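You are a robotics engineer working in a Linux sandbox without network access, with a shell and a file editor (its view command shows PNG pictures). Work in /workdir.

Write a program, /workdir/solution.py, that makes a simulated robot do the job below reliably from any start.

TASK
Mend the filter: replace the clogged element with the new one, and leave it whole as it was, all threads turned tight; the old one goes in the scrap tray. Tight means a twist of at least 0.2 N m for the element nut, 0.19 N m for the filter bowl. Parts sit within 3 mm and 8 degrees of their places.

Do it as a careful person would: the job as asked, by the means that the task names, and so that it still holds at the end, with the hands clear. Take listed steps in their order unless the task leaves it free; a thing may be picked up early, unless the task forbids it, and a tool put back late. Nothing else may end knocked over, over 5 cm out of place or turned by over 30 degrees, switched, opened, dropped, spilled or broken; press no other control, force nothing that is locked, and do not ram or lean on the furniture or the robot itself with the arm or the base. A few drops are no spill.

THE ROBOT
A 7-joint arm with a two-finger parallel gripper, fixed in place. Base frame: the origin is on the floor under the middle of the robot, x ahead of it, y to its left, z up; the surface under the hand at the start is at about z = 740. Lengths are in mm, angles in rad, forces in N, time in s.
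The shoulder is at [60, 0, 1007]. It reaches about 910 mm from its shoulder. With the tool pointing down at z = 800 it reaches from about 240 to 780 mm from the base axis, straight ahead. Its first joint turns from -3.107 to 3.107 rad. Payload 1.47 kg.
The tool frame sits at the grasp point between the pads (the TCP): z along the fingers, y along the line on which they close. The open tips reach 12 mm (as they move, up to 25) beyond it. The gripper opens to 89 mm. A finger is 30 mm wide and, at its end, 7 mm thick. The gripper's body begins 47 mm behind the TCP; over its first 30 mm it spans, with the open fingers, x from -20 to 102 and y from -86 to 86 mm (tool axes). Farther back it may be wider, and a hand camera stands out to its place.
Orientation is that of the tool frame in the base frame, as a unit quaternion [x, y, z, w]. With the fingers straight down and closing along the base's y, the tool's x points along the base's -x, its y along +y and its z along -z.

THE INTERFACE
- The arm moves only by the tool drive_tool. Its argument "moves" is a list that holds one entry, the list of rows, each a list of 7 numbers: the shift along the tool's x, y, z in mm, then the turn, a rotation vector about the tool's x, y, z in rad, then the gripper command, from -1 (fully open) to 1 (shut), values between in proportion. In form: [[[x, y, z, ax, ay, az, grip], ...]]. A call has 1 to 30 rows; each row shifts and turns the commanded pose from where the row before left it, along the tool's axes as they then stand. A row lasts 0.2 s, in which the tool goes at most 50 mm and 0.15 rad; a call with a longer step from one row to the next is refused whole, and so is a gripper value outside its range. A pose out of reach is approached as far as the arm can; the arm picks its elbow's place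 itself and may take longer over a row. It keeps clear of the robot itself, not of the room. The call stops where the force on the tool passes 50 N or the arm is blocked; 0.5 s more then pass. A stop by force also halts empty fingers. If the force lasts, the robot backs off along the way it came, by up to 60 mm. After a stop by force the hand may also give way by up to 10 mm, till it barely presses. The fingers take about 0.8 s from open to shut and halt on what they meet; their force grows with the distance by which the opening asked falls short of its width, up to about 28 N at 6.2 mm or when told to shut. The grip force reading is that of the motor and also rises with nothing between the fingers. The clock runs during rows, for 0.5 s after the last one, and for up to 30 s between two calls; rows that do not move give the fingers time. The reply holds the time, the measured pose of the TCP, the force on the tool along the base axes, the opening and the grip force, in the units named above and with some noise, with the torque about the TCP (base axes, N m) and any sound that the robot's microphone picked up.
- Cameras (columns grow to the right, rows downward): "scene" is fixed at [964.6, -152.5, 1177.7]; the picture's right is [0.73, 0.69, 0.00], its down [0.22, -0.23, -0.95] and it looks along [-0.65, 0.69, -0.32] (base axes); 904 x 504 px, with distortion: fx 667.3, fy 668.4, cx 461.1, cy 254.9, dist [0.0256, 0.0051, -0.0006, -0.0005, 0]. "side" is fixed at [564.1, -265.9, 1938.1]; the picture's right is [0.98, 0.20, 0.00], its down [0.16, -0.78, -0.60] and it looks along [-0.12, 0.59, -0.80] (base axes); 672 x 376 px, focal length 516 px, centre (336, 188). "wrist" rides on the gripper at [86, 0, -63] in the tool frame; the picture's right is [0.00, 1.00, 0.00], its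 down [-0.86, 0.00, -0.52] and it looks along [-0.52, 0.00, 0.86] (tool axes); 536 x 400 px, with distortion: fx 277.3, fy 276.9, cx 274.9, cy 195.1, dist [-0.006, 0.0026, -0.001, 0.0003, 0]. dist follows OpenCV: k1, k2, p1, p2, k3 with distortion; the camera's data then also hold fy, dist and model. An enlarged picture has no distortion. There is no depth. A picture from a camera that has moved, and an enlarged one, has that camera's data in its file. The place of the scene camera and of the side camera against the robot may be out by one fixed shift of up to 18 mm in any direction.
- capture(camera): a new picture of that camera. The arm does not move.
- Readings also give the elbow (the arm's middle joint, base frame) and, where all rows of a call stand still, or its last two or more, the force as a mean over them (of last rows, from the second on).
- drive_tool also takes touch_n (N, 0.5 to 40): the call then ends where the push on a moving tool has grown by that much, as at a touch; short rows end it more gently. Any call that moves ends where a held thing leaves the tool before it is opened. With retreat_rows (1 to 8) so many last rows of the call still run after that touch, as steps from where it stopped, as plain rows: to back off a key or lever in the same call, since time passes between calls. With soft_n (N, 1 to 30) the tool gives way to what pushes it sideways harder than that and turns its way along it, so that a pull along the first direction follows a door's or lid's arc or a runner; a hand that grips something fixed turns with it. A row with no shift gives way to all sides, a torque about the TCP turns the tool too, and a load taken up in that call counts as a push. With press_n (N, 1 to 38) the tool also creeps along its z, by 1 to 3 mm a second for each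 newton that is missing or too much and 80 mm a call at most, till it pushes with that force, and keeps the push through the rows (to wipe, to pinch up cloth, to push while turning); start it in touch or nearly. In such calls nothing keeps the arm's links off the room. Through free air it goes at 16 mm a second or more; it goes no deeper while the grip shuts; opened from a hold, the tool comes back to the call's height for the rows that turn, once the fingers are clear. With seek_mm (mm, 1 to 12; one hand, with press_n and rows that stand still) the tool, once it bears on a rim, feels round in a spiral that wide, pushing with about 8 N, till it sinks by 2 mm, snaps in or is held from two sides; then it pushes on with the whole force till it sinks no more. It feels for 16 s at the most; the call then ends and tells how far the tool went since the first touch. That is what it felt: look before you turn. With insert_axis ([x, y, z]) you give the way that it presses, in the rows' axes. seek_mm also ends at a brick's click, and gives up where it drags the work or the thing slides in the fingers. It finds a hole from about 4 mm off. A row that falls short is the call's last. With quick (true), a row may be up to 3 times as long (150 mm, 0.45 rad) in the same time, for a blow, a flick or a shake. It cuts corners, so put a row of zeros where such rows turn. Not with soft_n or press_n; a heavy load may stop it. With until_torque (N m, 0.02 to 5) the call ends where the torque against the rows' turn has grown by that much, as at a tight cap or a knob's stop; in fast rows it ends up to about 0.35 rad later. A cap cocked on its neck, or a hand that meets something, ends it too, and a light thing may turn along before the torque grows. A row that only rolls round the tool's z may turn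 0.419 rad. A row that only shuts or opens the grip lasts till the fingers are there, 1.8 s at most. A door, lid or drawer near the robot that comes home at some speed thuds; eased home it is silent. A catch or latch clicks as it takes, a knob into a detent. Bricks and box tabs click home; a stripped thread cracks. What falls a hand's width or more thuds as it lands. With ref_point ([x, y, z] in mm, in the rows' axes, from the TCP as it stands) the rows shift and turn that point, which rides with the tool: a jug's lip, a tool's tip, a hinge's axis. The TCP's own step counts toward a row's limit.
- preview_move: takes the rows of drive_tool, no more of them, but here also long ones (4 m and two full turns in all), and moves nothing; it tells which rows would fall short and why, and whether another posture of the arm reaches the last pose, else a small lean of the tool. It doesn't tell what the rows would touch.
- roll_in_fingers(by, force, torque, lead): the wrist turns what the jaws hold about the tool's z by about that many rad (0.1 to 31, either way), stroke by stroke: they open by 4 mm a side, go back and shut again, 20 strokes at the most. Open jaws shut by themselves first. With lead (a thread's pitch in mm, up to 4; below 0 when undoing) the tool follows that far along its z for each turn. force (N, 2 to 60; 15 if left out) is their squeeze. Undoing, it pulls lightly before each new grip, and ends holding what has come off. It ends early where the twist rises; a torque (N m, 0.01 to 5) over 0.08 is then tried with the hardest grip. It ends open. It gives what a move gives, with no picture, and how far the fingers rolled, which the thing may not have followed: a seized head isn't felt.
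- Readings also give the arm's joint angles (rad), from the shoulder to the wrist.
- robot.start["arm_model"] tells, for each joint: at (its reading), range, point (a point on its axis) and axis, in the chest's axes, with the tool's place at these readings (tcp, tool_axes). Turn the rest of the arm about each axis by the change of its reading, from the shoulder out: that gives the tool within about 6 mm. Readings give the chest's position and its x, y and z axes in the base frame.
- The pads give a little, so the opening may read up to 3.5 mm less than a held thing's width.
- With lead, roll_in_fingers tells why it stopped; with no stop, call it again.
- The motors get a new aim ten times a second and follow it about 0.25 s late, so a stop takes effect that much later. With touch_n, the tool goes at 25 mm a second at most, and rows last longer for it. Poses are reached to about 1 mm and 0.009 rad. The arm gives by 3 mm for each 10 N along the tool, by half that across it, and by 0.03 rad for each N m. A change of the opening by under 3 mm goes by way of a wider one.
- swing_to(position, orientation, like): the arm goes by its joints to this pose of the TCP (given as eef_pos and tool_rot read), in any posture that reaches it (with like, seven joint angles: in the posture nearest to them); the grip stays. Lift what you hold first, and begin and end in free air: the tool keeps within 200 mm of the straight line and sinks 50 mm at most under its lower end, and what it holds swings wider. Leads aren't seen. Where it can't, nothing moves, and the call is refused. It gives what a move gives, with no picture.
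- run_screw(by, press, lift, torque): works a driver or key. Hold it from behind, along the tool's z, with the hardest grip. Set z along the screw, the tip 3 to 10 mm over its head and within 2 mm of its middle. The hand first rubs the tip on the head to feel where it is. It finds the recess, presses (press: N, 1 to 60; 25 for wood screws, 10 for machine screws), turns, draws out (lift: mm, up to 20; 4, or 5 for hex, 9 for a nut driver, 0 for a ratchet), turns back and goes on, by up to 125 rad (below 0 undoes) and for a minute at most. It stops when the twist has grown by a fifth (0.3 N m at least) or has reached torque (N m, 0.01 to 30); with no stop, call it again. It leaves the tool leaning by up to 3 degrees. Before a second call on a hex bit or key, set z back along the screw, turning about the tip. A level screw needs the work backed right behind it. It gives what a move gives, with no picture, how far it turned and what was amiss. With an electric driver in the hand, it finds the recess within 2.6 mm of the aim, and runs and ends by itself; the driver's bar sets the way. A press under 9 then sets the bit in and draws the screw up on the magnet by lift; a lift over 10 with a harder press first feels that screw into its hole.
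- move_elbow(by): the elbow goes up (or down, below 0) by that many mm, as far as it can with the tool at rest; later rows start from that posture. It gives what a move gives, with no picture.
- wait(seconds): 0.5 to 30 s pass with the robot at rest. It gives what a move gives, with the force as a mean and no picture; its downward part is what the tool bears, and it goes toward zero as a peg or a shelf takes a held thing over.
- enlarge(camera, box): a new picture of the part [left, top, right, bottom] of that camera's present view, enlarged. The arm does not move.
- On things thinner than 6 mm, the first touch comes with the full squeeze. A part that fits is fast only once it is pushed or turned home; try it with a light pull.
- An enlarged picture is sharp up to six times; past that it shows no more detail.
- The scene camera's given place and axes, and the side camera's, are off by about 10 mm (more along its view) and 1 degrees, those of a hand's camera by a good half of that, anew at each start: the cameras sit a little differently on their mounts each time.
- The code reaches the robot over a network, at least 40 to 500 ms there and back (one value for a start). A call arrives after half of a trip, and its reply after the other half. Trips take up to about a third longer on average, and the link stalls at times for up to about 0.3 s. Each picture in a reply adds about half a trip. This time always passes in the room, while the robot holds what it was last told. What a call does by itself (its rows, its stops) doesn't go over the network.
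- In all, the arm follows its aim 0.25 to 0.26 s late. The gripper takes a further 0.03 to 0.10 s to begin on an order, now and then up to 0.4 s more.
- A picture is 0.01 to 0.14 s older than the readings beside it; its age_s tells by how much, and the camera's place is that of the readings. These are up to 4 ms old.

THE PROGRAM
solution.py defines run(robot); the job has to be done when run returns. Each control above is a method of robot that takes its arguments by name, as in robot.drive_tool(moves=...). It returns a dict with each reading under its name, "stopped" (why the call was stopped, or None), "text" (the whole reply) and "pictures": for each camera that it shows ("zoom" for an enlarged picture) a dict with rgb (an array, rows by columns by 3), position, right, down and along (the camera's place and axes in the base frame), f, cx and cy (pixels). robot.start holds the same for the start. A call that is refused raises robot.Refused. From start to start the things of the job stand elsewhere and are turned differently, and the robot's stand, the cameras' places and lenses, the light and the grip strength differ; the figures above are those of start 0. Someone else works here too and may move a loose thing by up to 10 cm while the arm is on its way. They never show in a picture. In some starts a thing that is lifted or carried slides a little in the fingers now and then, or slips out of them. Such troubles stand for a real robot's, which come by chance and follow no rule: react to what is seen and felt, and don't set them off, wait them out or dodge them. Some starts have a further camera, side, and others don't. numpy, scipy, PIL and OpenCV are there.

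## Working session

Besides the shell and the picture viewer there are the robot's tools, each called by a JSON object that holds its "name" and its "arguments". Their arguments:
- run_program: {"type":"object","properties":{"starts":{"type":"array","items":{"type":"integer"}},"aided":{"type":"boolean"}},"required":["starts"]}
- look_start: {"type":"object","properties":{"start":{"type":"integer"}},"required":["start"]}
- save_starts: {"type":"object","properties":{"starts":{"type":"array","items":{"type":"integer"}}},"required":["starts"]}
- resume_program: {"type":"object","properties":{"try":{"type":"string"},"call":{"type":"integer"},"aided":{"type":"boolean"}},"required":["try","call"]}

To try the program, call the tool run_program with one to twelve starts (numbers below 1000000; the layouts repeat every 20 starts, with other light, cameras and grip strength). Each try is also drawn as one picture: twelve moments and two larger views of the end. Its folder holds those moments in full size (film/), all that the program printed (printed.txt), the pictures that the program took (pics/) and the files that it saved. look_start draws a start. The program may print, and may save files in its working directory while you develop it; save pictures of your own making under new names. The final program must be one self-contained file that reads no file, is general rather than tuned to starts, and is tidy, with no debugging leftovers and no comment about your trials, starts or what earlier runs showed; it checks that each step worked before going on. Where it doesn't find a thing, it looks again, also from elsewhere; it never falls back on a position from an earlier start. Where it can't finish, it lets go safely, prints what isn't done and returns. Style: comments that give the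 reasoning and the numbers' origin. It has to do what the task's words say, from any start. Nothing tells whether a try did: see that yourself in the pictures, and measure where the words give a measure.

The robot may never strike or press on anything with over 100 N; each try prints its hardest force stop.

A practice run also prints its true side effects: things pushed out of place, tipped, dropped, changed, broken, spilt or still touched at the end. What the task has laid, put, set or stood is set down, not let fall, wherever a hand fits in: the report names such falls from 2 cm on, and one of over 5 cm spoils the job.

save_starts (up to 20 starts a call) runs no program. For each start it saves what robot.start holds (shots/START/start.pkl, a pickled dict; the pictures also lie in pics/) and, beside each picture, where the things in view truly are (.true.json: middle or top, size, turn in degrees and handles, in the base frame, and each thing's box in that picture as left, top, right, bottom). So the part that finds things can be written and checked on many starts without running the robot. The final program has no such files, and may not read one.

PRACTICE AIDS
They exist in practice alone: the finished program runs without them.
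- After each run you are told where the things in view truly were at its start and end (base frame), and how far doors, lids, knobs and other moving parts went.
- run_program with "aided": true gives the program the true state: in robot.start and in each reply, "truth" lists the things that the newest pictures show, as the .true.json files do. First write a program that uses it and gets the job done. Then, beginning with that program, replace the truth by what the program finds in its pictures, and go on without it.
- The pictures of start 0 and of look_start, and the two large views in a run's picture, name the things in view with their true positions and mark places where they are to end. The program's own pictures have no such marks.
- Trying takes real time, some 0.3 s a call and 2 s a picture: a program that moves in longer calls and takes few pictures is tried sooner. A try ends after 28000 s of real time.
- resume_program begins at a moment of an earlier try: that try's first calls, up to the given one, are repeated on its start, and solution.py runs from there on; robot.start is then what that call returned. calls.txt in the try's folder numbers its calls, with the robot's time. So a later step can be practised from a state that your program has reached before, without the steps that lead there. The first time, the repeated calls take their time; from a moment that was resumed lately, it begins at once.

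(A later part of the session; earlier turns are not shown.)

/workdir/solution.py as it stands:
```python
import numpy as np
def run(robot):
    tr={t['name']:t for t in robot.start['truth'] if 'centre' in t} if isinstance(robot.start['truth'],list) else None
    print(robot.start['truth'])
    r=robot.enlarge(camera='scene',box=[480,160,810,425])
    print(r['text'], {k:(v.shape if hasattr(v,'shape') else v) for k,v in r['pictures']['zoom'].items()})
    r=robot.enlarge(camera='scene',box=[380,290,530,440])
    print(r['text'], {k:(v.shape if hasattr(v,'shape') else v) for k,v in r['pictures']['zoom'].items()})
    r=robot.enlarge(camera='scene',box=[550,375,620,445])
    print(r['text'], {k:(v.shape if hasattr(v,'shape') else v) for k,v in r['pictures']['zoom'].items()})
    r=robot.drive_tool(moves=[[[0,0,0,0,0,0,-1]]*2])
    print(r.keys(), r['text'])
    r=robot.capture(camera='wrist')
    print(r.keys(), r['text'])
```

View /workdir/runs/002_start14/pics/001_zoom.png

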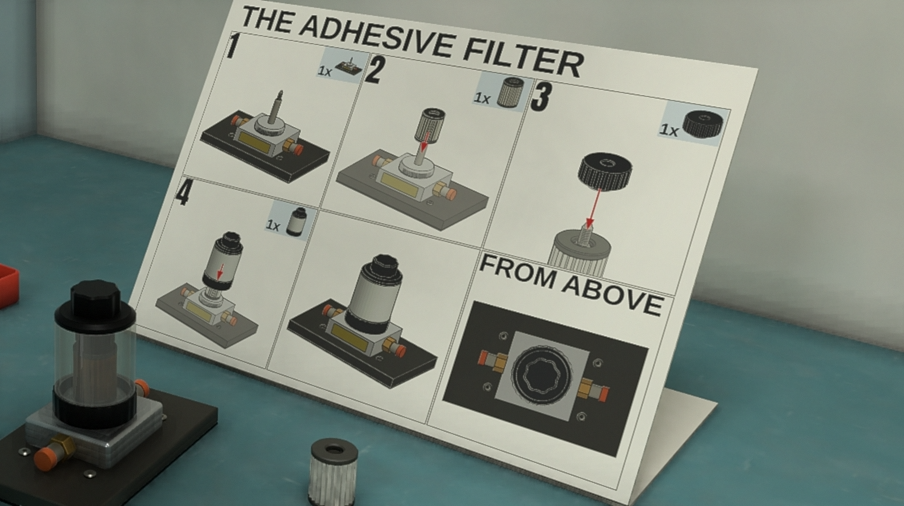

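View /workdir/runs/002_start14/pics/002_zoom.png

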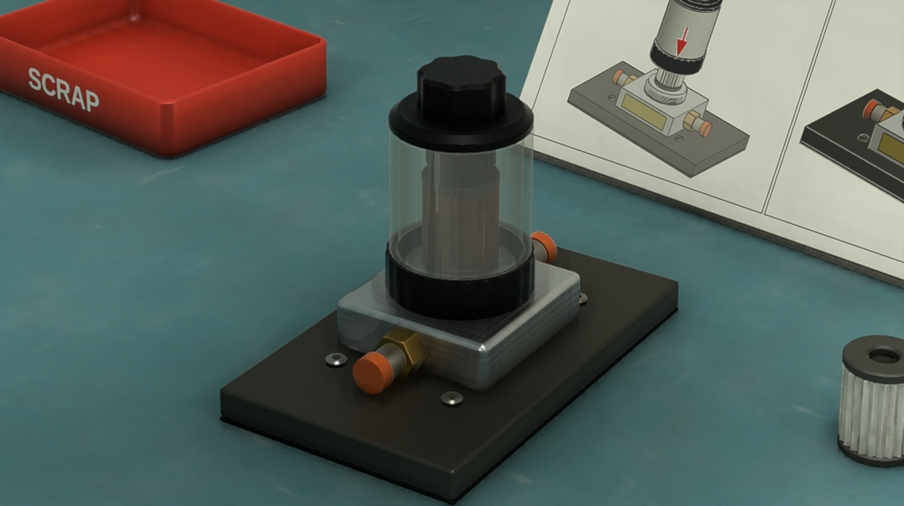

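View /workdir/runs/002_start14/pics/003_zoom.png

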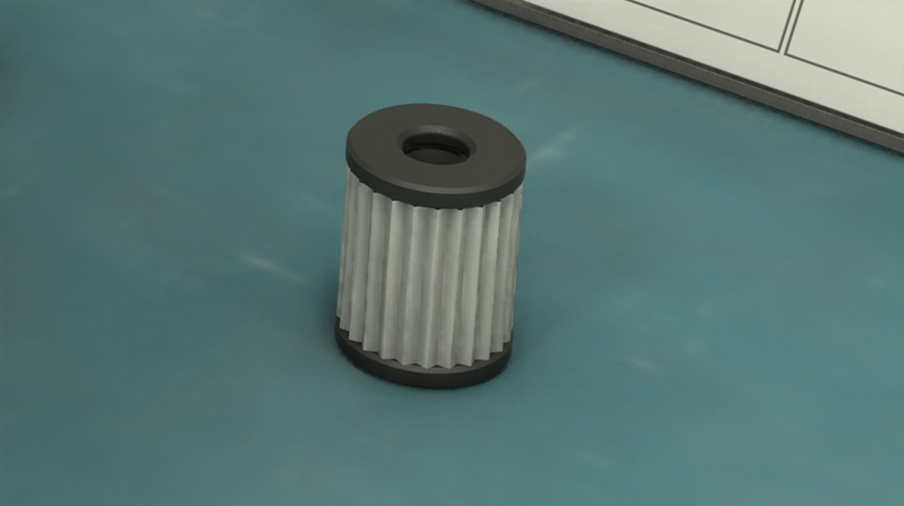

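```bash
cd /workdir; cat > dev/lib0.py <<'E'
import numpy as np, cv2, time
from scipy.spatial.transform import Rotation as Rot
np.set_printoptions(precision=2, suppress=True, linewidth=200)
def down(yaw):
    c,s=np.cos(yaw),np.sin(yaw)
    return np.array([[c,s,0],[s,-c,0],[0,0,-1.]])
class A:
    def __init__(s,robot):
        s.r=robot; s.g=-1; s.take(robot.start,'start')
    def take(s,r,tag='',full=False):
        s.last=r
        if 'truth' in r and r['truth']: s.truth={t['name']:t for t in r['truth']}
        if 'eef_pos' not in r: return r
        s.p=np.array(r['eef_pos']); s.R=Rot.from_quat(r['tool_rot']).as_matrix()
        s.yaw=np.arctan2(s.R[1,0],s.R[0,0])
        known=('time_s','eef_pos','tool_rot','contact_force','mean force','moment','opening','grasp_force','joint angles','elbow','joints allow','chest')
        extra=[l for l in r['text'].split('\n') if not l.startswith(known)]
        print(f"{tag} t={r['time_s']} p={s.p} yaw={s.yaw:.3f} tilt={s.R[:2,2]*1000} F={r.get('mean force',r['contact_force'])} M={r['moment']} op={r['opening']} gf={r['grasp_force']} q7={r['joint angles'][6]} st={r['stopped']} {extra if extra else ''}")
        return r
    def rows(s,rows,tag='rows',**k):
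        return s.take(s.r.drive_tool(moves=[[[float(x) for x in r] for r in rows]],**k),tag)
    def go(s,p,yaw=None,g=None,step=40,still=2,tag='go',**k):
        if g is not None: s.g=g
        p=np.array(p,float)
        if yaw is None: yaw=s.yaw
        q=s.last_q()
        d=(yaw-s.yaw+np.pi)%(2*np.pi)-np.pi
        az0=np.arctan2(s.p[1],s.p[0]-60); az1=np.arctan2(p[1],p[0]-60)
        q7=q-d+(az1-az0)
        if q7>3.05: d+=2*np.pi
        if q7<-3.05: d-=2*np.pi
        n=int(max(1,np.ceil(np.linalg.norm(p-s.p)/step),np.ceil(abs(d)/0.14)))
        R=s.R.copy(); P=s.p.copy(); rows=[]; y0=s.yaw; p0=s.p.copy()
        for i in range(1,n+1):
            Pi=p0+(p-p0)*i/n; Ri=down(y0+d*i/n)
            rows.append([*(R.T@(Pi-P)),*Rot.from_matrix(R.T@Ri).as_rotvec(),s.g]); P,R=Pi,Ri
        rows+=[[0]*6+[s.g]]*still
        for i in range(0,len(rows),30): r=s.rows(rows[i:i+30],tag,**k)
        return r
    def last_q(s):
        if 'joint angles' in s.last: s.q7=s.last['joint angles'][6]
        return s.q7
    def grip(s,g,**k):
        s.g=g; return s.rows([[0]*6+[g]]*3,'grip',**k)
    def roll(s,**k):
        return s.take(s.r.roll_in_fingers(**k),f'roll{k}')
    def cap(s,cam='wrist'):
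        s.last_q(); r=s.r.capture(camera=cam); s.take(r); return r['pictures'][cam]
    def zoom(s,cam,P,half):
        s.last_q()
        c=s.r.start['pictures'][cam] if cam!='wrist' else s.cap()
        v=np.array(P)-c['position']; z=v@c['along']; u=c['cx']+c['f']*(v@c['right'])/z; w=c['cy']+c['f']*(v@c['down'])/z; h=half*c['f']/z
        r=s.r.enlarge(camera=cam,box=[int(u-h),int(w-h),int(u+h),int(w+h)]); s.take(r); return r['pictures']['zoom']
    def show(s,*names):
        for n in names:
            t=s.truth.get(n)
            if t: print('   TRUE',n,t.get('centre'),t.get('yaw'),t.get('tilt'),t.get('foot_top_z'))
def G(mm): return 1-2*mm/89
E
cat > dev/e1.py <<'E'
def run(robot):
    a=A(robot)
    c=np.array(a.truth['filter bowl']['centre'][:2])
    yaw=np.radians(150)
    a.go([330,250,900],yaw)
    for op in (89,60,30,0):
        a.go([330,250,780],yaw,g=G(op),still=5)
        a.go([330,250,740],yaw,step=2,touch_n=3,still=0,tag=f'touch{op}')
        a.grip(a.g)
    a.go([330,250,930],yaw,g=-1)
    a.go([*c,930],yaw); a.go([*c,930],yaw)
    a.cap()
    a.go([*c,875],yaw,g=G(55))
    a.cap(); a.zoom('scene',[*c,850],70)
    a.grip(1)
    a.zoom('scene',[*c,850],70)
    a.show('filter bowl','filter head')
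    a.roll(by=-3,force=30,lead=-2)
    a.cap('scene')
    a.show('filter bowl','filter head')
    a.roll(by=-6,force=30,lead=-2)
    a.cap('scene')
    a.show('filter bowl','filter head')
    a.roll(by=-20,force=30,lead=-2)
    a.zoom('scene',[*c,850],70)
    a.show('filter bowl','filter head')
E
cat dev/lib0.py dev/e1.py > solution.py
```

```text
(no output)
```

{"name": "run_program", "arguments": {"starts": [14], "aided": true}}

```text
start 14: the program ran to its end; ended at 148 s after 28 calls; force stops 0; side effects: gf bowl is still touched; picture: runs/003_start14/film.png
truly, at the start (base frame, mm): filter head middle [414.0, 400.0, 787.0], turned -126.0 degrees; new element middle [564.0, 332.0, 759.0], turned 11.0 degrees; element nut middle [414.0, 400.0, 829.0], turned -126.0 degrees; filter bowl middle [414.0, 400.0, 819.0], turned -126.0 degrees; clogged element middle [414.0, 400.0, 803.0], turned -126.0 degrees; scrap tray top [275.0, 684.0, 744.0], turned -45.0 degrees; filter leaflet middle [665.0, 523.0, 873.0], turned -44.0 degrees
truly, at the end (base frame, mm): filter head middle [414.0, 400.0, 787.0], turned -126.0 degrees; new element middle [564.0, 332.0, 759.0], turned 11.0 degrees; element nut middle [414.0, 400.0, 829.0], turned -126.0 degrees; filter bowl middle [414.0, 399.0, 830.0], turned 76.0 degrees; clogged element middle [414.0, 400.0, 803.0], turned -126.0 degrees; scrap tray top [275.0, 684.0, 744.0], turned -45.0 degrees; filter leaflet middle [665.0, 523.0, 873.0], turned -44.0 degrees; scrap tray middle [275.0, 684.0, 755.0], turned -45.0 degrees
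2.618 tilt=[1.04 3.86] F=[0.4, 0.1, 0.0] M=[-0.01, -0.02, -0.01] op=0.0 gf=22.6 q7=-1.826 st=stopped in row 9: the force on the tool changed by as much as was asked; the commanded pose now lies on the row's line, as far along as the tool got ["stopped in row 9: the force on the tool changed by as much as was asked; the commanded pose now lies on the row's line, as far along as the tool got"]
grip t=26.3 p=[330.  249.9 764.4] yaw=2.618 tilt=[1.04 3.86] F=[0.18, -0.07, 0.3] M=[-0.04, -0.02, 0.0] op=0.0 gf=22.0 q7=-1.826 st=None 
go t=28.2 p=[330.1 250.3 929.7] yaw=2.618 tilt=[-1.93  0.52] F=[-0.36, -0.18, -0.08] M=[0.01, 0.01, 0.03] op=88.7 gf=0.0 q7=-1.946 st=None 
go t=30.2 p=[414.5 399.6 930.2] yaw=2.613 tilt=[ 3.86 -1.04] F=[0.29, 0.42, -0.09] M=[-0.05, 0.0, 0.0] op=88.7 gf=0.1 q7=-1.698 st=None 
go t=31.4 p=[414.4 399.4 930.3] yaw=2.613 tilt=[ 3.86 -1.04] F=[0.28, 0.09, -0.25] M=[0.01, -0.03, 0.01] op=88.7 gf=0.1 q7=-1.698 st=None 
go t=32.8 p=[414.5 400.6 874.9] yaw=2.620 tilt=[-4.38 -0.9 ] F=[0.09, 0.0, -0.38] M=[-0.02, -0.01, 0.01] op=54.8 gf=0.1 q7=-1.684 st=None 
grip t=34.5 p=[414.2 399.9 875.2] yaw=2.624 tilt=[-4.89 -2.84] F=[-0.17, -0.28, -0.12] M=[-0.01, -0.02, -0.19] op=33.6 gf=27.6 q7=-1.688 st=None 
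   TRUE filter bowl [414.0, 400.0, 819.0] -126.0 0 [774.0, 864.0]
   TRUE filter head [414.0, 400.0, 787.0] -126.0 0 [740.0, 834.0]
roll{'by': -3, 'force': 30, 'lead': -2} t=54.1 p=[414.2 400.1 876.4] yaw=-2.747 tilt=[ 3.14 -5.49] F=[0.16, -0.11, -0.1] M=[-0.01, 0.0, 0.0] op=50.8 gf=0.0 q7=-2.454 st=None ['fingers rolled: -3.002', 'strokes: 3']
   TRUE filter bowl [414.0, 400.0, 820.0] 43.0 0 [775.0, 865.0]
   TRUE filter head [414.0, 400.0, 787.0] -126.0 0 [740.0, 834.0]
roll{'by': -6, 'force': 30, 'lead': -2} t=87.3 p=[413.3 399.9 878.9] yaw=-3.026 tilt=[9.52 8.57] F=[0.04, -0.01, 0.11] M=[-0.02, -0.01, -0.03] op=50.8 gf=0.1 q7=-2.169 st=None ['fingers rolled: -6.004', 'strokes: 3']
   TRUE filter bowl [414.0, 400.0, 822.0] 27.0 0 [777.0, 866.0]
   TRUE filter head [414.0, 400.0, 787.0] -126.0 0 [740.0, 834.0]
roll{'by': -20, 'force': 30, 'lead': -2} t=148.3 p=[413.6 399.3 888.6] yaw=-2.147 tilt=[4.17 9.09] F=[-0.1, 0.4, -0.4] M=[0.0, 0.02, 0.02] op=34.1 gf=28.2 q7=-3.012 st=it has come off its thread and is still held ['fingers rolled: -13.439', 'strokes: 5', 'stopped: it has come off its thread and is still held']
   TRUE filter bowl [414.0, 399.0, 830.0] 76.0 1 [784.0, 875.0]
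   TRUE filter head [414.0, 400.0, 787.0] -126.0 0 [740.0, 834.0]
```

```bash
cd /workdir; head -16 runs/003_start14/printed.txt | cut -c1-210; ls runs/003_start14/pics/*.png; cat > dev/mont.py <<'E'
import sys,cv2,numpy as np
# usage: mont.py out cols width files...
out,cols,w=sys.argv[1],int(sys.argv[2]),int(sys.argv[3])
ims=[]
for f in sys.argv[4:]:
    im=cv2.imread(f); im=cv2.resize(im,(w,int(im.shape[0]*w/im.shape[1])),interpolation=cv2.INTER_AREA)
    cv2.putText(im,f.split('/')[-1][:-4] if len(set(x.split('/')[1] for x in sys.argv[4:]))==1 else f.split('/')[1]+' '+f.split('/')[-1][:-4],(3,14),0,0.45,(0,255,255),1); ims.append(im)
h=max(i.shape[0] for i in ims)
ims=[cv2.copyMakeBorder(i,0,h-i.shape[0],0,0,0) for i in ims]
while len(ims)%cols: ims.append(ims[0]*0)
cv2.imwrite(out,np.vstack([np.hstack(ims[i:i+cols]) for i in range(0,len(ims),cols)]))
E
python3 dev/mont.py dev/m.png 2 700 $(ls runs/003_start14/pics/0[12]*{wrist,zoom}.png)
```

```text
start t=0.0 p=[ 475.1  244.2 1106.1] yaw=3.142 tilt=[0. 0.] F=[-0.1, -0.2, 0.7] M=[0.02, -0.01, 0.01] op=89.0 gf=0.0 q7=-2.608 st=None 
go t=2.4 p=[329.1 250.6 899.2] yaw=2.616 tilt=[-1.93  0.52] F=[0.05, 0.29, -0.46] M=[0.0, -0.01, 0.01] op=89.0 gf=0.1 q7=-1.932 st=None 
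go t=4.6 p=[329.8 249.3 780.8] yaw=2.616 tilt=[ 3.86 -1.04] F=[0.36, 0.04, -0.1] M=[0.0, -0.01, 0.0] op=89.0 gf=0.0 q7=-1.843 st=None 
touch89 t=8.7 p=[331.1 249.4 752.4] yaw=2.616 tilt=[-3.86  1.04] F=[-0.7, -0.1, 0.8] M=[0.04, -0.03, 0.01] op=89.0 gf=0.1 q7=-1.81 st=stopped in row 18: the force on the tool changed by as much as was asked; th
grip t=9.8 p=[331.1 249.5 752.4] yaw=2.626 tilt=[-3.87  1.02] F=[-0.13, -0.01, 0.21] M=[-0.01, 0.01, 0.03] op=89.0 gf=0.3 q7=-1.819 st=None 
go t=11.6 p=[330.6 249.7 779.8] yaw=2.618 tilt=[-3.86  1.04] F=[-0.04, 0.14, 0.11] M=[0.03, 0.0, 0.0] op=60.0 gf=0.1 q7=-1.855 st=None 
touch60 t=14.4 p=[330.  249.9 761.2] yaw=2.618 tilt=[6.31 0.38] F=[1.1, 0.1, 0.9] M=[-0.01, 0.0, -0.01] op=60.0 gf=0.7 q7=-1.808 st=stopped in row 11: the force on the tool changed by as much as was asked; the 
grip t=15.6 p=[330.  249.9 761.3] yaw=2.618 tilt=[6.31 0.38] F=[0.06, -0.3, 0.52] M=[-0.02, 0.0, -0.01] op=60.0 gf=0.5 q7=-1.808 st=None 
go t=17.3 p=[330.  249.7 779.9] yaw=2.618 tilt=[-1.93  0.52] F=[0.01, -0.18, 0.12] M=[0.02, 0.0, 0.0] op=29.8 gf=0.0 q7=-1.854 st=None 
touch30 t=19.7 p=[329.8 249.9 765. ] yaw=2.618 tilt=[-1.93  0.52] F=[0.7, 1.1, -0.4] M=[0.02, -0.02, 0.04] op=29.8 gf=0.0 q7=-1.829 st=stopped in row 9: the force on the tool changed by as much as was asked; th
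grip t=20.9 p=[329.8 249.9 765. ] yaw=2.618 tilt=[-1.93  0.52] F=[0.1, -0.14, 0.18] M=[-0.01, 0.0, 0.0] op=29.8 gf=0.0 q7=-1.829 st=None 
go t=22.6 p=[330.  250.5 779.8] yaw=2.618 tilt=[ 0.38 -6.31] F=[0.06, 0.01, -0.02] M=[-0.02, 0.01, 0.02] op=0.0 gf=22.7 q7=-1.836 st=None 
touch0 t=25.1 p=[330.1 250.  764.4] yaw=2.618 tilt=[1.04 3.86] F=[0.4, 0.1, 0.0] M=[-0.01, -0.02, -0.01] op=0.0 gf=22.6 q7=-1.826 st=stopped in row 9: the force on the tool changed by as much as was asked; the 
grip t=26.3 p=[330.  249.9 764.4] yaw=2.618 tilt=[1.04 3.86] F=[0.18, -0.07, 0.3] M=[-0.04, -0.02, 0.0] op=0.0 gf=22.0 q7=-1.826 st=None 
go t=28.2 p=[330.1 250.3 929.7] yaw=2.618 tilt=[-1.93  0.52] F=[-0.36, -0.18, -0.08] M=[0.01, 0.01, 0.03] op=88.7 gf=0.0 q7=-1.946 st=None 
go t=30.2 p=[414.5 399.6 930.2] yaw=2.613 tilt=[ 3.86 -1.04] F=[0.29, 0.42, -0.09] M=[-0.05, 0.0, 0.0] op=88.7 gf=0.1 q7=-1.698 st=None 
runs/003_start14/pics/000_scene.png
runs/003_start14/pics/000_side.png
runs/003_start14/pics/000_wrist.png
runs/003_start14/pics/022_wrist.png
runs/003_start14/pics/024_wrist.png
runs/003_start14/pics/025_zoom.png
runs/003_start14/pics/027_zoom.png
runs/003_start14/pics/030_scene.png
runs/003_start14/pics/033_scene.png
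runs/003_start14/pics/036_zoom.png
```

View /workdir/dev/m.png

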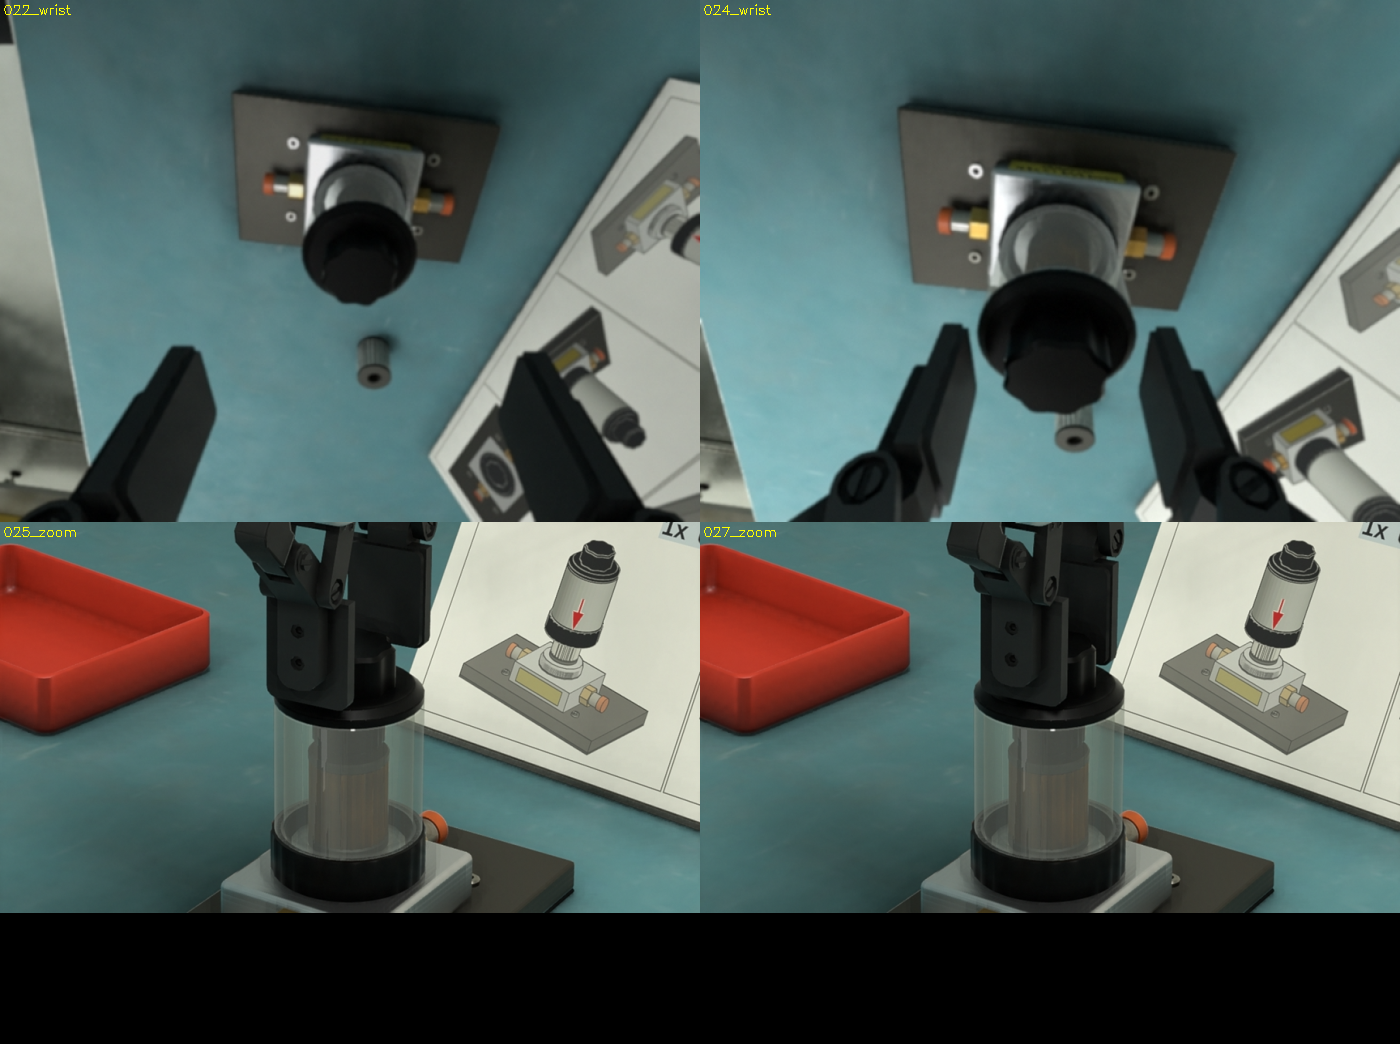

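```bash
cd /workdir; tail -3 runs/003_start14/calls.txt; cat > dev/e2.py <<'E'
def run(robot):
    a=A(robot); a.g=1
    c=np.array([414,400.])
    a.go([*a.p[:2],960],step=15)
    a.cap(); a.show('filter bowl')
    yaw=np.radians(150)
    a.go([330,250,960],yaw)
    a.go([330,250,850],yaw)
    a.go([330,250,830],yaw,step=1.5,touch_n=3,still=0)
    a.grip(1)
    a.grip(G(60))
    a.go([330,250,930],yaw)
    a.go([*c,900],yaw)
    a.zoom('wrist',[*c,820],50)
    a.zoom('scene',[*c,810],45)
    a.show('filter bowl','element nut')
    a.go([*c,848.5],yaw,g=G(45))
    a.grip(1)
    a.zoom('scene',[*c,820],45)
    a.roll(by=-6.28,force=30,lead=-1)
    a.cap('scene')
    a.show('element nut','clogged element')
    a.roll(by=-31,force=30,lead=-1)
    a.zoom('scene',[*c,820],45)
    a.show('element nut','clogged element')
E
cat dev/lib0.py dev/e2.py > solution.py
```

```text
26 87.4 s capture
27 148.3 s roll_in_fingers
28 148.4 s enlarge
```

{"name": "resume_program", "arguments": {"try": "runs/003_start14", "call": 27, "aided": true}}

```text
start 14: the program crashed; ended at 177 s after 11 calls; force stops 0; side effects: none; picture: runs/004_start14/film.png
truly, at the start (base frame, mm): filter head middle [414.0, 400.0, 787.0], turned -126.0 degrees; new element middle [564.0, 332.0, 759.0], turned 11.0 degrees; element nut middle [414.0, 400.0, 829.0], turned -126.0 degrees; filter bowl middle [414.0, 400.0, 819.0], turned -126.0 degrees; clogged element middle [414.0, 400.0, 803.0], turned -126.0 degrees; scrap tray top [275.0, 684.0, 744.0], turned -45.0 degrees; filter leaflet middle [665.0, 523.0, 873.0], turned -44.0 degrees
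truly, at the end (base frame, mm): filter head middle [410.0, 396.0, 787.0], turned -126.0 degrees; new element middle [564.0, 332.0, 759.0], turned 11.0 degrees; element nut middle [410.0, 396.0, 829.0], turned -126.0 degrees; filter bowl middle [331.0, 250.0, 785.0], turned -78.0 degrees; clogged element middle [410.0, 396.0, 803.0], turned -126.0 degrees; scrap tray top [275.0, 684.0, 744.0], turned -45.0 degrees; filter leaflet middle [665.0, 523.0, 873.0], turned -44.0 degrees; scrap tray middle [275.0, 684.0, 755.0], turned -45.0 degrees
start t=163.9 p=[414.3 399.2 882.7] yaw=2.204 tilt=[14.34  6.18] F=[0.15, 0.02, -0.08] M=[0.0, -0.01, 0.01] op=50.9 gf=0.1 q7=-1.194 st=None ['fingers rolled: -11.327', 'strokes: 6']
go t=166.1 p=[414.3 399.5 960.5] yaw=2.204 tilt=[0. 0.] F=[-0.23, 0.14, -0.6] M=[-0.01, 0.0, -0.01] op=34.0 gf=27.7 q7=-1.246 st=None 
   TRUE filter bowl [414.0, 400.0, 896.0] -101.0 1 [851.0, 941.0]
go t=168.2 p=[330.5 250.7 960.1] yaw=2.620 tilt=[-2.96 -3.35] F=[-0.48, -0.44, -0.38] M=[-0.02, -0.01, 0.0] op=34.0 gf=28.3 q7=-2.03 st=None 
go t=169.8 p=[331.1 249.8 850.3] yaw=2.618 tilt=[2.45 1.41] F=[0.53, 0.34, -1.16] M=[0.03, -0.01, 0.03] op=34.0 gf=27.9 q7=-1.972 st=None 
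go t=170.9 p=[331.  249.4 849.4] yaw=2.618 tilt=[0.52 1.93] F=[0.1, 0.5, 0.2] M=[0.01, -0.02, -0.01] op=34.0 gf=28.6 q7=-1.972 st=stopped in row 3: the force on the tool changed by as much as was asked; the commanded pose now lies on the row's line, as far along as the tool got ["stopped in row 3: the force on the tool changed by as much as was asked; the commanded pose now lies on the row's line, as far along as the tool got"]
grip t=172.1 p=[330.1 249.6 849.6] yaw=2.618 tilt=[2.45 1.41] F=[0.28, -0.17, -0.01] M=[-0.01, -0.05, 0.0] op=34.0 gf=27.9 q7=-1.97 st=None 
grip t=173.6 p=[330.1 249.6 849.7] yaw=2.618 tilt=[2.45 1.41] F=[-0.09, 0.0, 0.09] M=[-0.01, -0.02, 0.01] op=59.7 gf=0.1 q7=-1.97 st=None 
go t=175.2 p=[329.4 249.7 929.3] yaw=2.618 tilt=[0. 0.] F=[-0.15, -0.4, 0.23] M=[-0.03, 0.02, -0.01] op=59.7 gf=0.1 q7=-2.018 st=None 
go t=177.2 p=[413.9 400.2 899.5] yaw=2.618 tilt=[0. 0.] F=[0.43, 0.56, 0.15] M=[0.0, 0.0, 0.0] op=59.7 gf=0.0 q7=-1.628 st=None 
Traceback (most recent call last):
  File "solution.py", line 73, in run
    a.zoom('scene',[*c,810],45)
    ~~~~~~^^^^^^^^^^^^^^^^^^^^^
  File "solution.py", line 51, in zoom
    c=s.r.start['pictures'][cam] if cam!='wrist' else s.cap()
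      ~~~~~~~~~~~~~~~~~~~~~^^^^^
KeyError: 'scene'
```

```bash
cd /workdir; python3 - <<'E'
s=open('dev/lib0.py').read()
s=s.replace("c=s.r.start['pictures'][cam] if cam!='wrist' else s.cap()","""if cam!='wrist' and cam not in s.cams: s.cams[cam]=s.cap(cam)
        c=s.cams[cam] if cam!='wrist' else s.cap()""").replace("s.r=robot; s.g=-1;","s.r=robot; s.g=-1; s.cams={};")
s=s.replace("""extra=[l for l in r['text'].split('\\n') if not l.startswith(known)]""","""extra=[l for l in r['text'].split('\\n') if not l.startswith(known) and not l.startswith('stopped')]""").replace("st={r['stopped']}","st={(r['stopped'] or '')[:110].replace('the force on the tool changed by as much as was asked','TOUCH').split('; the commanded')[0]}")
open('dev/lib0.py','w').write(s)
E
cat > dev/e2.py <<'E'
def run(robot):
    a=A(robot); a.g=1
    c=np.array([414,400.])
    a.cap(); a.show('filter bowl','filter head')
    for i in range(3):
        r=a.roll(by=-10,force=30,lead=-2)
        a.cap(); a.show('filter bowl','filter head')
        if r['stopped']: break
    a.go([*a.p[:2],960],step=8)
    a.cap(); a.show('filter bowl','filter head')
    yaw=np.radians(150)
    a.go([330,250,960],yaw)
    a.go([330,250,855],yaw)
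    a.go([330,250,830],yaw,step=1.5,touch_n=3,still=0)
    a.grip(G(60))
    a.go([330,250,930],yaw)
    a.go([*c,900],yaw)
    a.zoom('wrist',[*c,820],50)
    a.zoom('scene',[*c,810],45)
    a.show('filter bowl','element nut')
    c=np.array(a.truth['element nut']['centre'][:2])
    a.go([*c,848.5],yaw,g=G(45))
    a.grip(1)
    a.zoom('scene',[*c,820],45)
    a.roll(by=-6.28,force=30,lead=-1)
    a.cap('scene')
    a.show('element nut','clogged element')
    for i in range(6):
        r=a.roll(by=-31,force=30,lead=-1)
        a.zoom('scene',[*c,820],45)
        a.show('element nut','clogged element')
        if r['stopped']: break
    a.go([*a.p[:2],900],step=8)
    a.zoom('scene',[*c,850],45)
    a.zoom('wrist',[*c,850],45)
    a.show('element nut','clogged element')
E
cat dev/lib0.py dev/e2.py > solution.py
```

```text
(no output)
```

{"name": "resume_program", "arguments": {"try": "runs/003_start14", "call": 27, "aided": true}}

```text
start 14: the program ran to its end; ended at 412 s after 28 calls; force stops 0; side effects: gf nut is still touched; picture: runs/005_start14/film.png
truly, at the start (base frame, mm): filter head middle [414.0, 400.0, 787.0], turned -126.0 degrees; new element middle [564.0, 332.0, 759.0], turned 11.0 degrees; element nut middle [414.0, 400.0, 829.0], turned -126.0 degrees; filter bowl middle [414.0, 400.0, 819.0], turned -126.0 degrees; clogged element middle [414.0, 400.0, 803.0], turned -126.0 degrees; scrap tray top [275.0, 684.0, 744.0], turned -45.0 degrees; filter leaflet middle [665.0, 523.0, 873.0], turned -44.0 degrees
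truly, at the end (base frame, mm): filter head middle [414.0, 400.0, 787.0], turned -126.0 degrees; new element middle [564.0, 332.0, 759.0], turned 11.0 degrees; element nut middle [414.0, 399.0, 881.0], turned -45.0 degrees; filter bowl middle [330.0, 249.0, 785.0], turned -21.0 degrees; clogged element middle [414.0, 400.0, 803.0], turned -126.0 degrees; scrap tray top [275.0, 684.0, 744.0], turned -45.0 degrees; filter leaflet middle [665.0, 523.0, 873.0], turned -44.0 degrees; scrap tray middle [275.0, 684.0, 755.0], turned -45.0 degrees
33.4 gf=28.0 q7=-2.194 st= 
go t=210.9 p=[328.1 249.7 854.8] yaw=2.618 tilt=[ 5.28 -3.49] F=[0.55, 0.21, -1.43] M=[0.0, 0.0, -0.03] op=33.4 gf=27.9 q7=-2.126 st= 
go t=213.4 p=[331.1 250.7 843.9] yaw=2.618 tilt=[-4.24  7.35] F=[0.2, -0.5, -0.3] M=[0.01, 0.0, -0.02] op=33.4 gf=27.9 q7=-2.11 st=stopped in row 10: TOUCH 
grip t=215.0 p=[331.1 250.7 843.9] yaw=2.618 tilt=[-4.24  7.35] F=[-0.2, -0.09, -0.14] M=[0.02, -0.01, 0.03] op=59.9 gf=0.1 q7=-2.11 st= 
go t=216.5 p=[328.8 250.1 929.5] yaw=2.616 tilt=[ 1.41 -2.45] F=[-0.04, -0.12, 0.35] M=[0.0, -0.01, 0.0] op=59.9 gf=0.0 q7=-2.171 st= 
go t=218.5 p=[413.8 400.2 899.6] yaw=2.618 tilt=[-1.55 -5.79] F=[0.34, 0.23, -0.02] M=[0.02, -0.04, 0.02] op=59.9 gf=0.0 q7=-1.463 st= 
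   TRUE filter bowl [330.0, 249.0, 785.0] -21.0 0 [740.0, 829.0]
   TRUE element nut [414.0, 400.0, 829.0] -126.0 0 [822.0, 837.0]
go t=220.2 p=[415.2 400.6 848.7] yaw=2.624 tilt=[1.54 5.8 ] F=[0.13, 0.23, -0.56] M=[0.0, -0.02, 0.01] op=44.1 gf=0.0 q7=-1.421 st= 
grip t=221.8 p=[414.6 399.5 848.4] yaw=2.624 tilt=[1.02 3.87] F=[-0.7, -1.98, 0.67] M=[0.07, -0.02, 0.02] op=26.9 gf=28.3 q7=-1.421 st= 
roll{'by': -6.28, 'force': 30, 'lead': -1} t=262.8 p=[414.4 399.8 849.6] yaw=2.613 tilt=[-1.41  2.45] F=[-0.22, -0.04, -0.12] M=[0.0, -0.01, -0.05] op=40.4 gf=0.0 q7=-1.466 st= ['fingers rolled: -6.283', 'strokes: 5']
   TRUE element nut [414.0, 400.0, 830.0] -126.0 0 [823.0, 838.0]
   TRUE clogged element [414.0, 400.0, 803.0] -126.0 0 [784.0, 822.0]
roll{'by': -31, 'force': 30, 'lead': -1} t=337.8 p=[414.2 400.2 852.2] yaw=-2.103 tilt=[-0.5 -7.2] F=[0.07, -0.1, 0.15] M=[0.04, -0.01, 0.0] op=40.4 gf=0.0 q7=-2.951 st= ['fingers rolled: -17.279', 'strokes: 7']
   TRUE element nut [414.0, 400.0, 833.0] 142.0 0 [826.0, 841.0]
   TRUE clogged element [414.0, 400.0, 803.0] -126.0 0 [784.0, 822.0]
roll{'by': -31, 'force': 30, 'lead': -1} t=409.3 p=[413.9 400.3 860.1] yaw=-2.092 tilt=[ 15.22 -14.3 ] F=[0.9, -0.2, -0.5] M=[-0.01, -0.02, -0.01] op=26.0 gf=27.9 q7=-2.979 st=it has come off its thread and is still held ['fingers rolled: -15.708', 'strokes: 6']
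   TRUE element nut [414.0, 400.0, 841.0] -45.0 1 [833.0, 848.0]
   TRUE clogged element [414.0, 400.0, 803.0] -126.0 0 [784.0, 822.0]
go t=411.3 p=[413.9 399.7 900.9] yaw=-2.090 tilt=[1.73 1.  ] F=[-0.04, 0.09, 0.33] M=[0.03, 0.02, -0.02] op=26.0 gf=28.1 q7=-3.037 st= 
   TRUE element nut [414.0, 400.0, 881.0] -45.0 1 [874.0, 889.0]
   TRUE clogged element [414.0, 400.0, 803.0] -126.0 0 [784.0, 822.0]
```

```bash
cd /workdir; cut -c1-230 runs/005*/printed.txt; ls runs/005*/pics/*zoom.png
```

```text
start t=163.9 p=[414.3 399.2 882.7] yaw=2.204 tilt=[14.34  6.18] F=[0.15, 0.02, -0.08] M=[0.0, -0.01, 0.01] op=50.9 gf=0.1 q7=-1.194 st= ['fingers rolled: -11.327', 'strokes: 6']
   TRUE filter bowl [414.0, 400.0, 825.0] -101.0 0 [780.0, 870.0]
   TRUE filter head [414.0, 400.0, 787.0] -126.0 0 [740.0, 834.0]
roll{'by': -10, 'force': 30, 'lead': -2} t=203.2 p=[411.8 399.7 889.2] yaw=-2.172 tilt=[10.52 10.06] F=[-0.3, -0.1, -0.9] M=[0.0, -0.01, 0.0] op=33.4 gf=27.6 q7=-2.99 st=it has come off its thread and is still held ['fingers rolle
   TRUE filter bowl [413.0, 400.0, 830.0] 65.0 2 [785.0, 876.0]
   TRUE filter head [414.0, 400.0, 787.0] -126.0 0 [740.0, 834.0]
go t=206.1 p=[412.3 399.4 960.4] yaw=-2.172 tilt=[-0.93  1.77] F=[-0.23, -0.14, -0.62] M=[0.02, -0.01, -0.01] op=33.4 gf=28.0 q7=-3.053 st= 
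   TRUE filter bowl [413.0, 400.0, 902.0] 65.0 1 [856.0, 947.0]
   TRUE filter head [414.0, 400.0, 787.0] -126.0 0 [740.0, 834.0]
go t=209.3 p=[330.4 250.  960.9] yaw=2.618 tilt=[-4.9  -2.83] F=[0.11, -0.41, -0.87] M=[0.0, 0.0, 0.02] op=33.4 gf=28.0 q7=-2.194 st= 
go t=210.9 p=[328.1 249.7 854.8] yaw=2.618 tilt=[ 5.28 -3.49] F=[0.55, 0.21, -1.43] M=[0.0, 0.0, -0.03] op=33.4 gf=27.9 q7=-2.126 st= 
go t=213.4 p=[331.1 250.7 843.9] yaw=2.618 tilt=[-4.24  7.35] F=[0.2, -0.5, -0.3] M=[0.01, 0.0, -0.02] op=33.4 gf=27.9 q7=-2.11 st=stopped in row 10: TOUCH 
grip t=215.0 p=[331.1 250.7 843.9] yaw=2.618 tilt=[-4.24  7.35] F=[-0.2, -0.09, -0.14] M=[0.02, -0.01, 0.03] op=59.9 gf=0.1 q7=-2.11 st= 
go t=216.5 p=[328.8 250.1 929.5] yaw=2.616 tilt=[ 1.41 -2.45] F=[-0.04, -0.12, 0.35] M=[0.0, -0.01, 0.0] op=59.9 gf=0.0 q7=-2.171 st= 
go t=218.5 p=[413.8 400.2 899.6] yaw=2.618 tilt=[-1.55 -5.79] F=[0.34, 0.23, -0.02] M=[0.02, -0.04, 0.02] op=59.9 gf=0.0 q7=-1.463 st= 
   TRUE filter bowl [330.0, 249.0, 785.0] -21.0 0 [740.0, 829.0]
   TRUE element nut [414.0, 400.0, 829.0] -126.0 0 [822.0, 837.0]
go t=220.2 p=[415.2 400.6 848.7] yaw=2.624 tilt=[1.54 5.8 ] F=[0.13, 0.23, -0.56] M=[0.0, -0.02, 0.01] op=44.1 gf=0.0 q7=-1.421 st= 
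grip t=221.8 p=[414.6 399.5 848.4] yaw=2.624 tilt=[1.02 3.87] F=[-0.7, -1.98, 0.67] M=[0.07, -0.02, 0.02] op=26.9 gf=28.3 q7=-1.421 st= 
roll{'by': -6.28, 'force': 30, 'lead': -1} t=262.8 p=[414.4 399.8 849.6] yaw=2.613 tilt=[-1.41  2.45] F=[-0.22, -0.04, -0.12] M=[0.0, -0.01, -0.05] op=40.4 gf=0.0 q7=-1.466 st= ['fingers rolled: -6.283', 'strokes: 5']
   TRUE element nut [414.0, 400.0, 830.0] -126.0 0 [823.0, 838.0]
   TRUE clogged element [414.0, 400.0, 803.0] -126.0 0 [784.0, 822.0]
roll{'by': -31, 'force': 30, 'lead': -1} t=337.8 p=[414.2 400.2 852.2] yaw=-2.103 tilt=[-0.5 -7.2] F=[0.07, -0.1, 0.15] M=[0.04, -0.01, 0.0] op=40.4 gf=0.0 q7=-2.951 st= ['fingers rolled: -17.279', 'strokes: 7']
   TRUE element nut [414.0, 400.0, 833.0] 142.0 0 [826.0, 841.0]
   TRUE clogged element [414.0, 400.0, 803.0] -126.0 0 [784.0, 822.0]
roll{'by': -31, 'force': 30, 'lead': -1} t=409.3 p=[413.9 400.3 860.1] yaw=-2.092 tilt=[ 15.22 -14.3 ] F=[0.9, -0.2, -0.5] M=[-0.01, -0.02, -0.01] op=26.0 gf=27.9 q7=-2.979 st=it has come off its thread and is still held ['fingers
   TRUE element nut [414.0, 400.0, 841.0] -45.0 1 [833.0, 848.0]
   TRUE clogged element [414.0, 400.0, 803.0] -126.0 0 [784.0, 822.0]
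go t=411.3 p=[413.9 399.7 900.9] yaw=-2.090 tilt=[1.73 1.  ] F=[-0.04, 0.09, 0.33] M=[0.03, 0.02, -0.02] op=26.0 gf=28.1 q7=-3.037 st= 
   TRUE element nut [414.0, 400.0, 881.0] -45.0 1 [874.0, 889.0]
   TRUE clogged element [414.0, 400.0, 803.0] -126.0 0 [784.0, 822.0]
runs/005_start14/pics/052_zoom.png
runs/005_start14/pics/054_zoom.png
runs/005_start14/pics/057_zoom.png
runs/005_start14/pics/063_zoom.png
runs/005_start14/pics/066_zoom.png
runs/005_start14/pics/068_zoom.png
runs/005_start14/pics/070_zoom.png
```

```bash
cd /workdir; python3 dev/mont.py dev/m.png 2 750 runs/005_start14/pics/0{52,54,68,70}_zoom.png
```

```text
(no output)
```

View /workdir/dev/m.png

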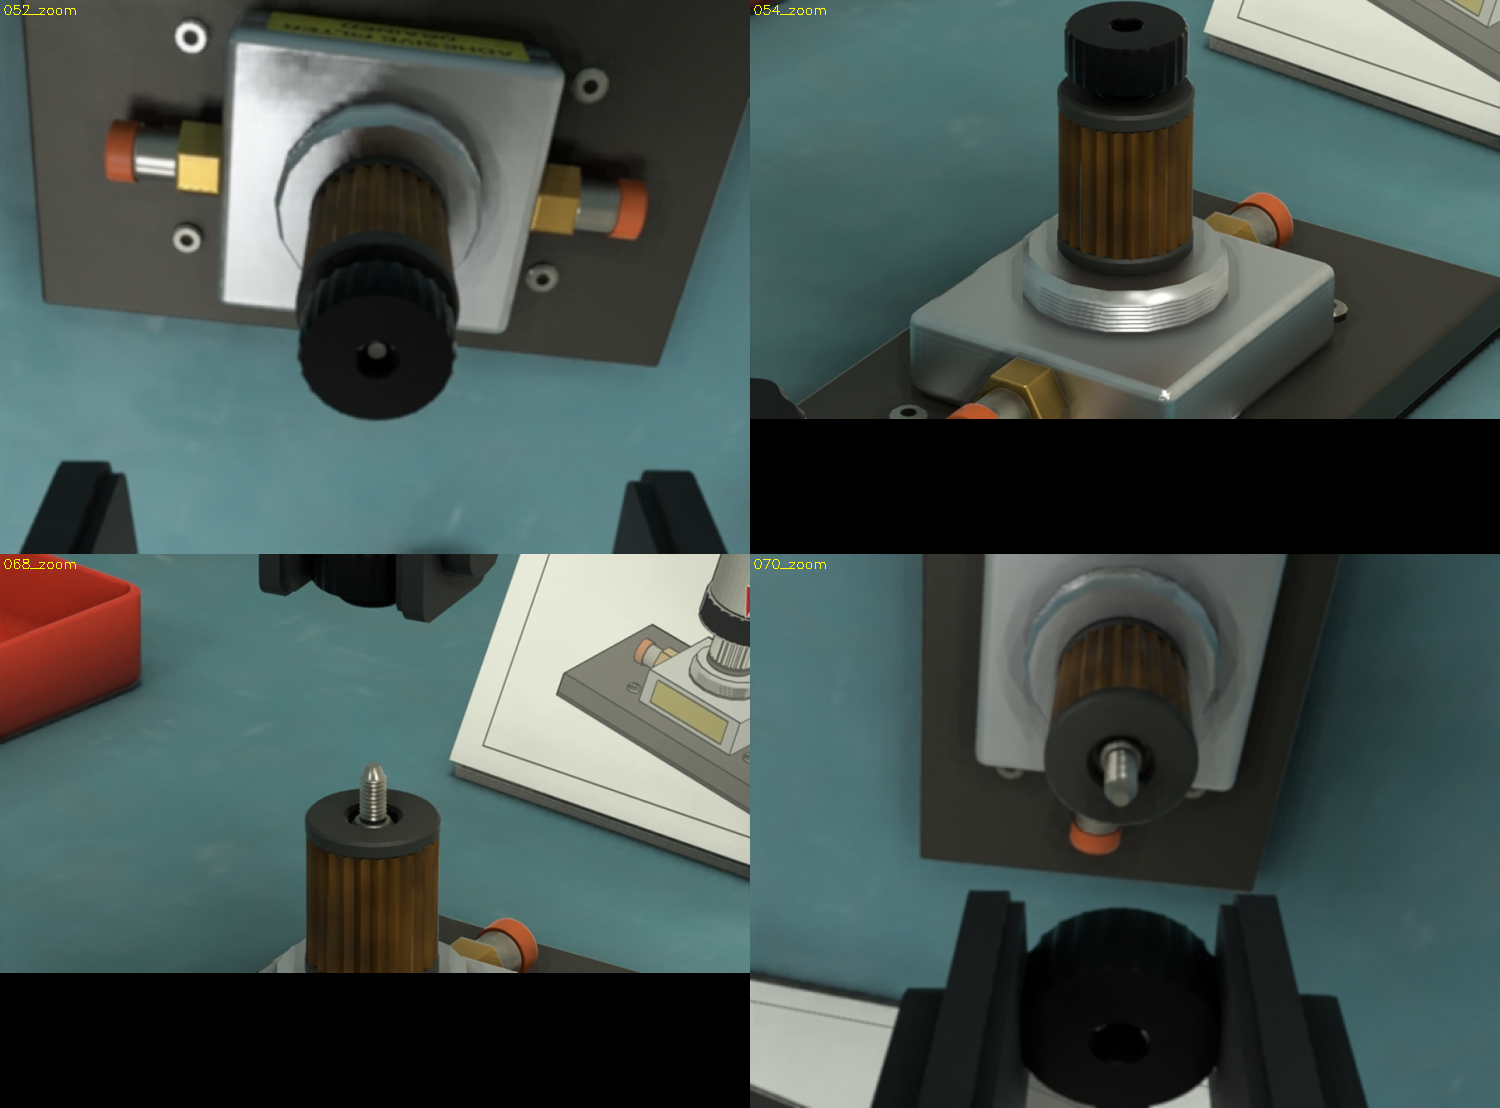

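```bash
cd /workdir; tail -3 runs/005_start14/calls.txt; cat > dev/e3.py <<'E'
def run(robot):
    a=A(robot); a.g=1
    c=np.array([414,400.]); yaw=np.radians(150)
    a.last_q() if 'joint angles' in a.last else None
    a.go([400,230,900],yaw)
    a.go([400,230,775],yaw)
    a.go([400,230,755],yaw,step=1.5,touch_n=3,still=0); zn=a.p[2]; pn=a.p.copy()
    a.grip(G(50))
    a.go([400,230,830],yaw)
    a.zoom('wrist',[400,230,750],30)
    a.go([400,230,890],yaw)
    a.go([*c,890],yaw)
    a.go([*c,818],yaw)
    a.grip(1)
    a.go([*a.p[:2],900],step=8)
    a.zoom('scene',[*c,810],45)
    a.zoom('wrist',[*c,830],65)
    a.go([275,684,900],np.radians(170))
    a.go([275,684,790])
    a.go([275,684,770],step=1.5,touch_n=3,still=0)
    a.grip(G(50))
    a.go([275,684,900])
    a.cap(); a.show('clogged element')
    a.go([564,332,900],yaw)
    a.go([564,332,774],yaw)
    a.grip(1)
    a.go([564,332,900],yaw)
    a.go([*c,900],yaw)
    a.go([*c,874],yaw)
    for d in ([.3,0,0],[.3,0,0],[.3,0,0],[-.3,0,0],[-.3,0,0],[-.3,0,0],[0,.3,0],[0,.3,0],[0,-.3,0],[0,-.3,0]):
        a.rows([[*d,0,0,0,1],[0]*6+[1]],str(d))
    a.zoom('scene',[*c,830],45); a.show('new element')
    a.go([*c,810],yaw,step=2,touch_n=4,still=0)
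    a.grip(G(50))
    a.go([*c,890],yaw)
    a.zoom('wrist',[*c,820],50);a.show('new element','filter head')
    a.go([*pn[:2],890],yaw)
    a.go([*pn[:2],766],yaw)
    a.grip(1)
    a.go([*pn[:2],890],yaw)
    a.go([*c,890],yaw)
    a.go([*c,865],yaw)
    a.go([*c,845],yaw,step=1,touch_n=3,still=0)
    a.zoom('scene',[*c,830],45); a.show('element nut')
    for i in range(6):
        r=a.roll(by=31,force=30,lead=1,torque=0.3)
        a.zoom('scene',[*c,820],45)
        a.show('element nut','new element','filter head')
        if r['stopped']: break
E
cat dev/lib0.py dev/e3.py > solution.py
```

```text
53 411.4 s enlarge
54 411.5 s capture
55 411.6 s enlarge
```

```bash
cd /workdir; tail -8 runs/005_start14/calls.txt; python3 - <<'E'
s=open('/workdir/dev/e3.py').read()
s=s.replace("    a.go([400,230,900],yaw)\n","""    a.cap(); a.show('element nut')
    if a.last.get('opening',0)>32 or a.truth['element nut']['centre'][2]<860:
        print('replay differs'); return
    a.go([400,230,900],yaw)
""",1)
s+="""    a.go([*c,900],g=G(60))
    a.go([330,249,900],yaw)
    a.go([330,249,841],yaw)
    a.grip(1)
    a.go([330,249,960],yaw)
    a.go([*c,960],yaw)
    a.go([*c,895],yaw,step=10)
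    a.go([*c,870],yaw,step=1,touch_n=3,still=0)
    a.zoom('scene',[*c,830],65); a.show('filter bowl')
    for i in range(4):
        r=a.roll(by=31,force=30,lead=2,torque=0.3)
        a.zoom('scene',[*c,820],65)
        a.show('filter bowl','filter head')
        if r['stopped']: break
    a.go([*c,950],g=G(60))
"""
open('/workdir/dev/e3.py','w').write(s)
E
cat dev/lib0.py dev/e3.py > solution.py
```

```text
48 337.8 s roll_in_fingers
49 337.9 s enlarge
50 409.3 s roll_in_fingers
51 409.3 s enlarge
52 411.3 s drive_tool
53 411.4 s enlarge
54 411.5 s capture
55 411.6 s enlarge
```

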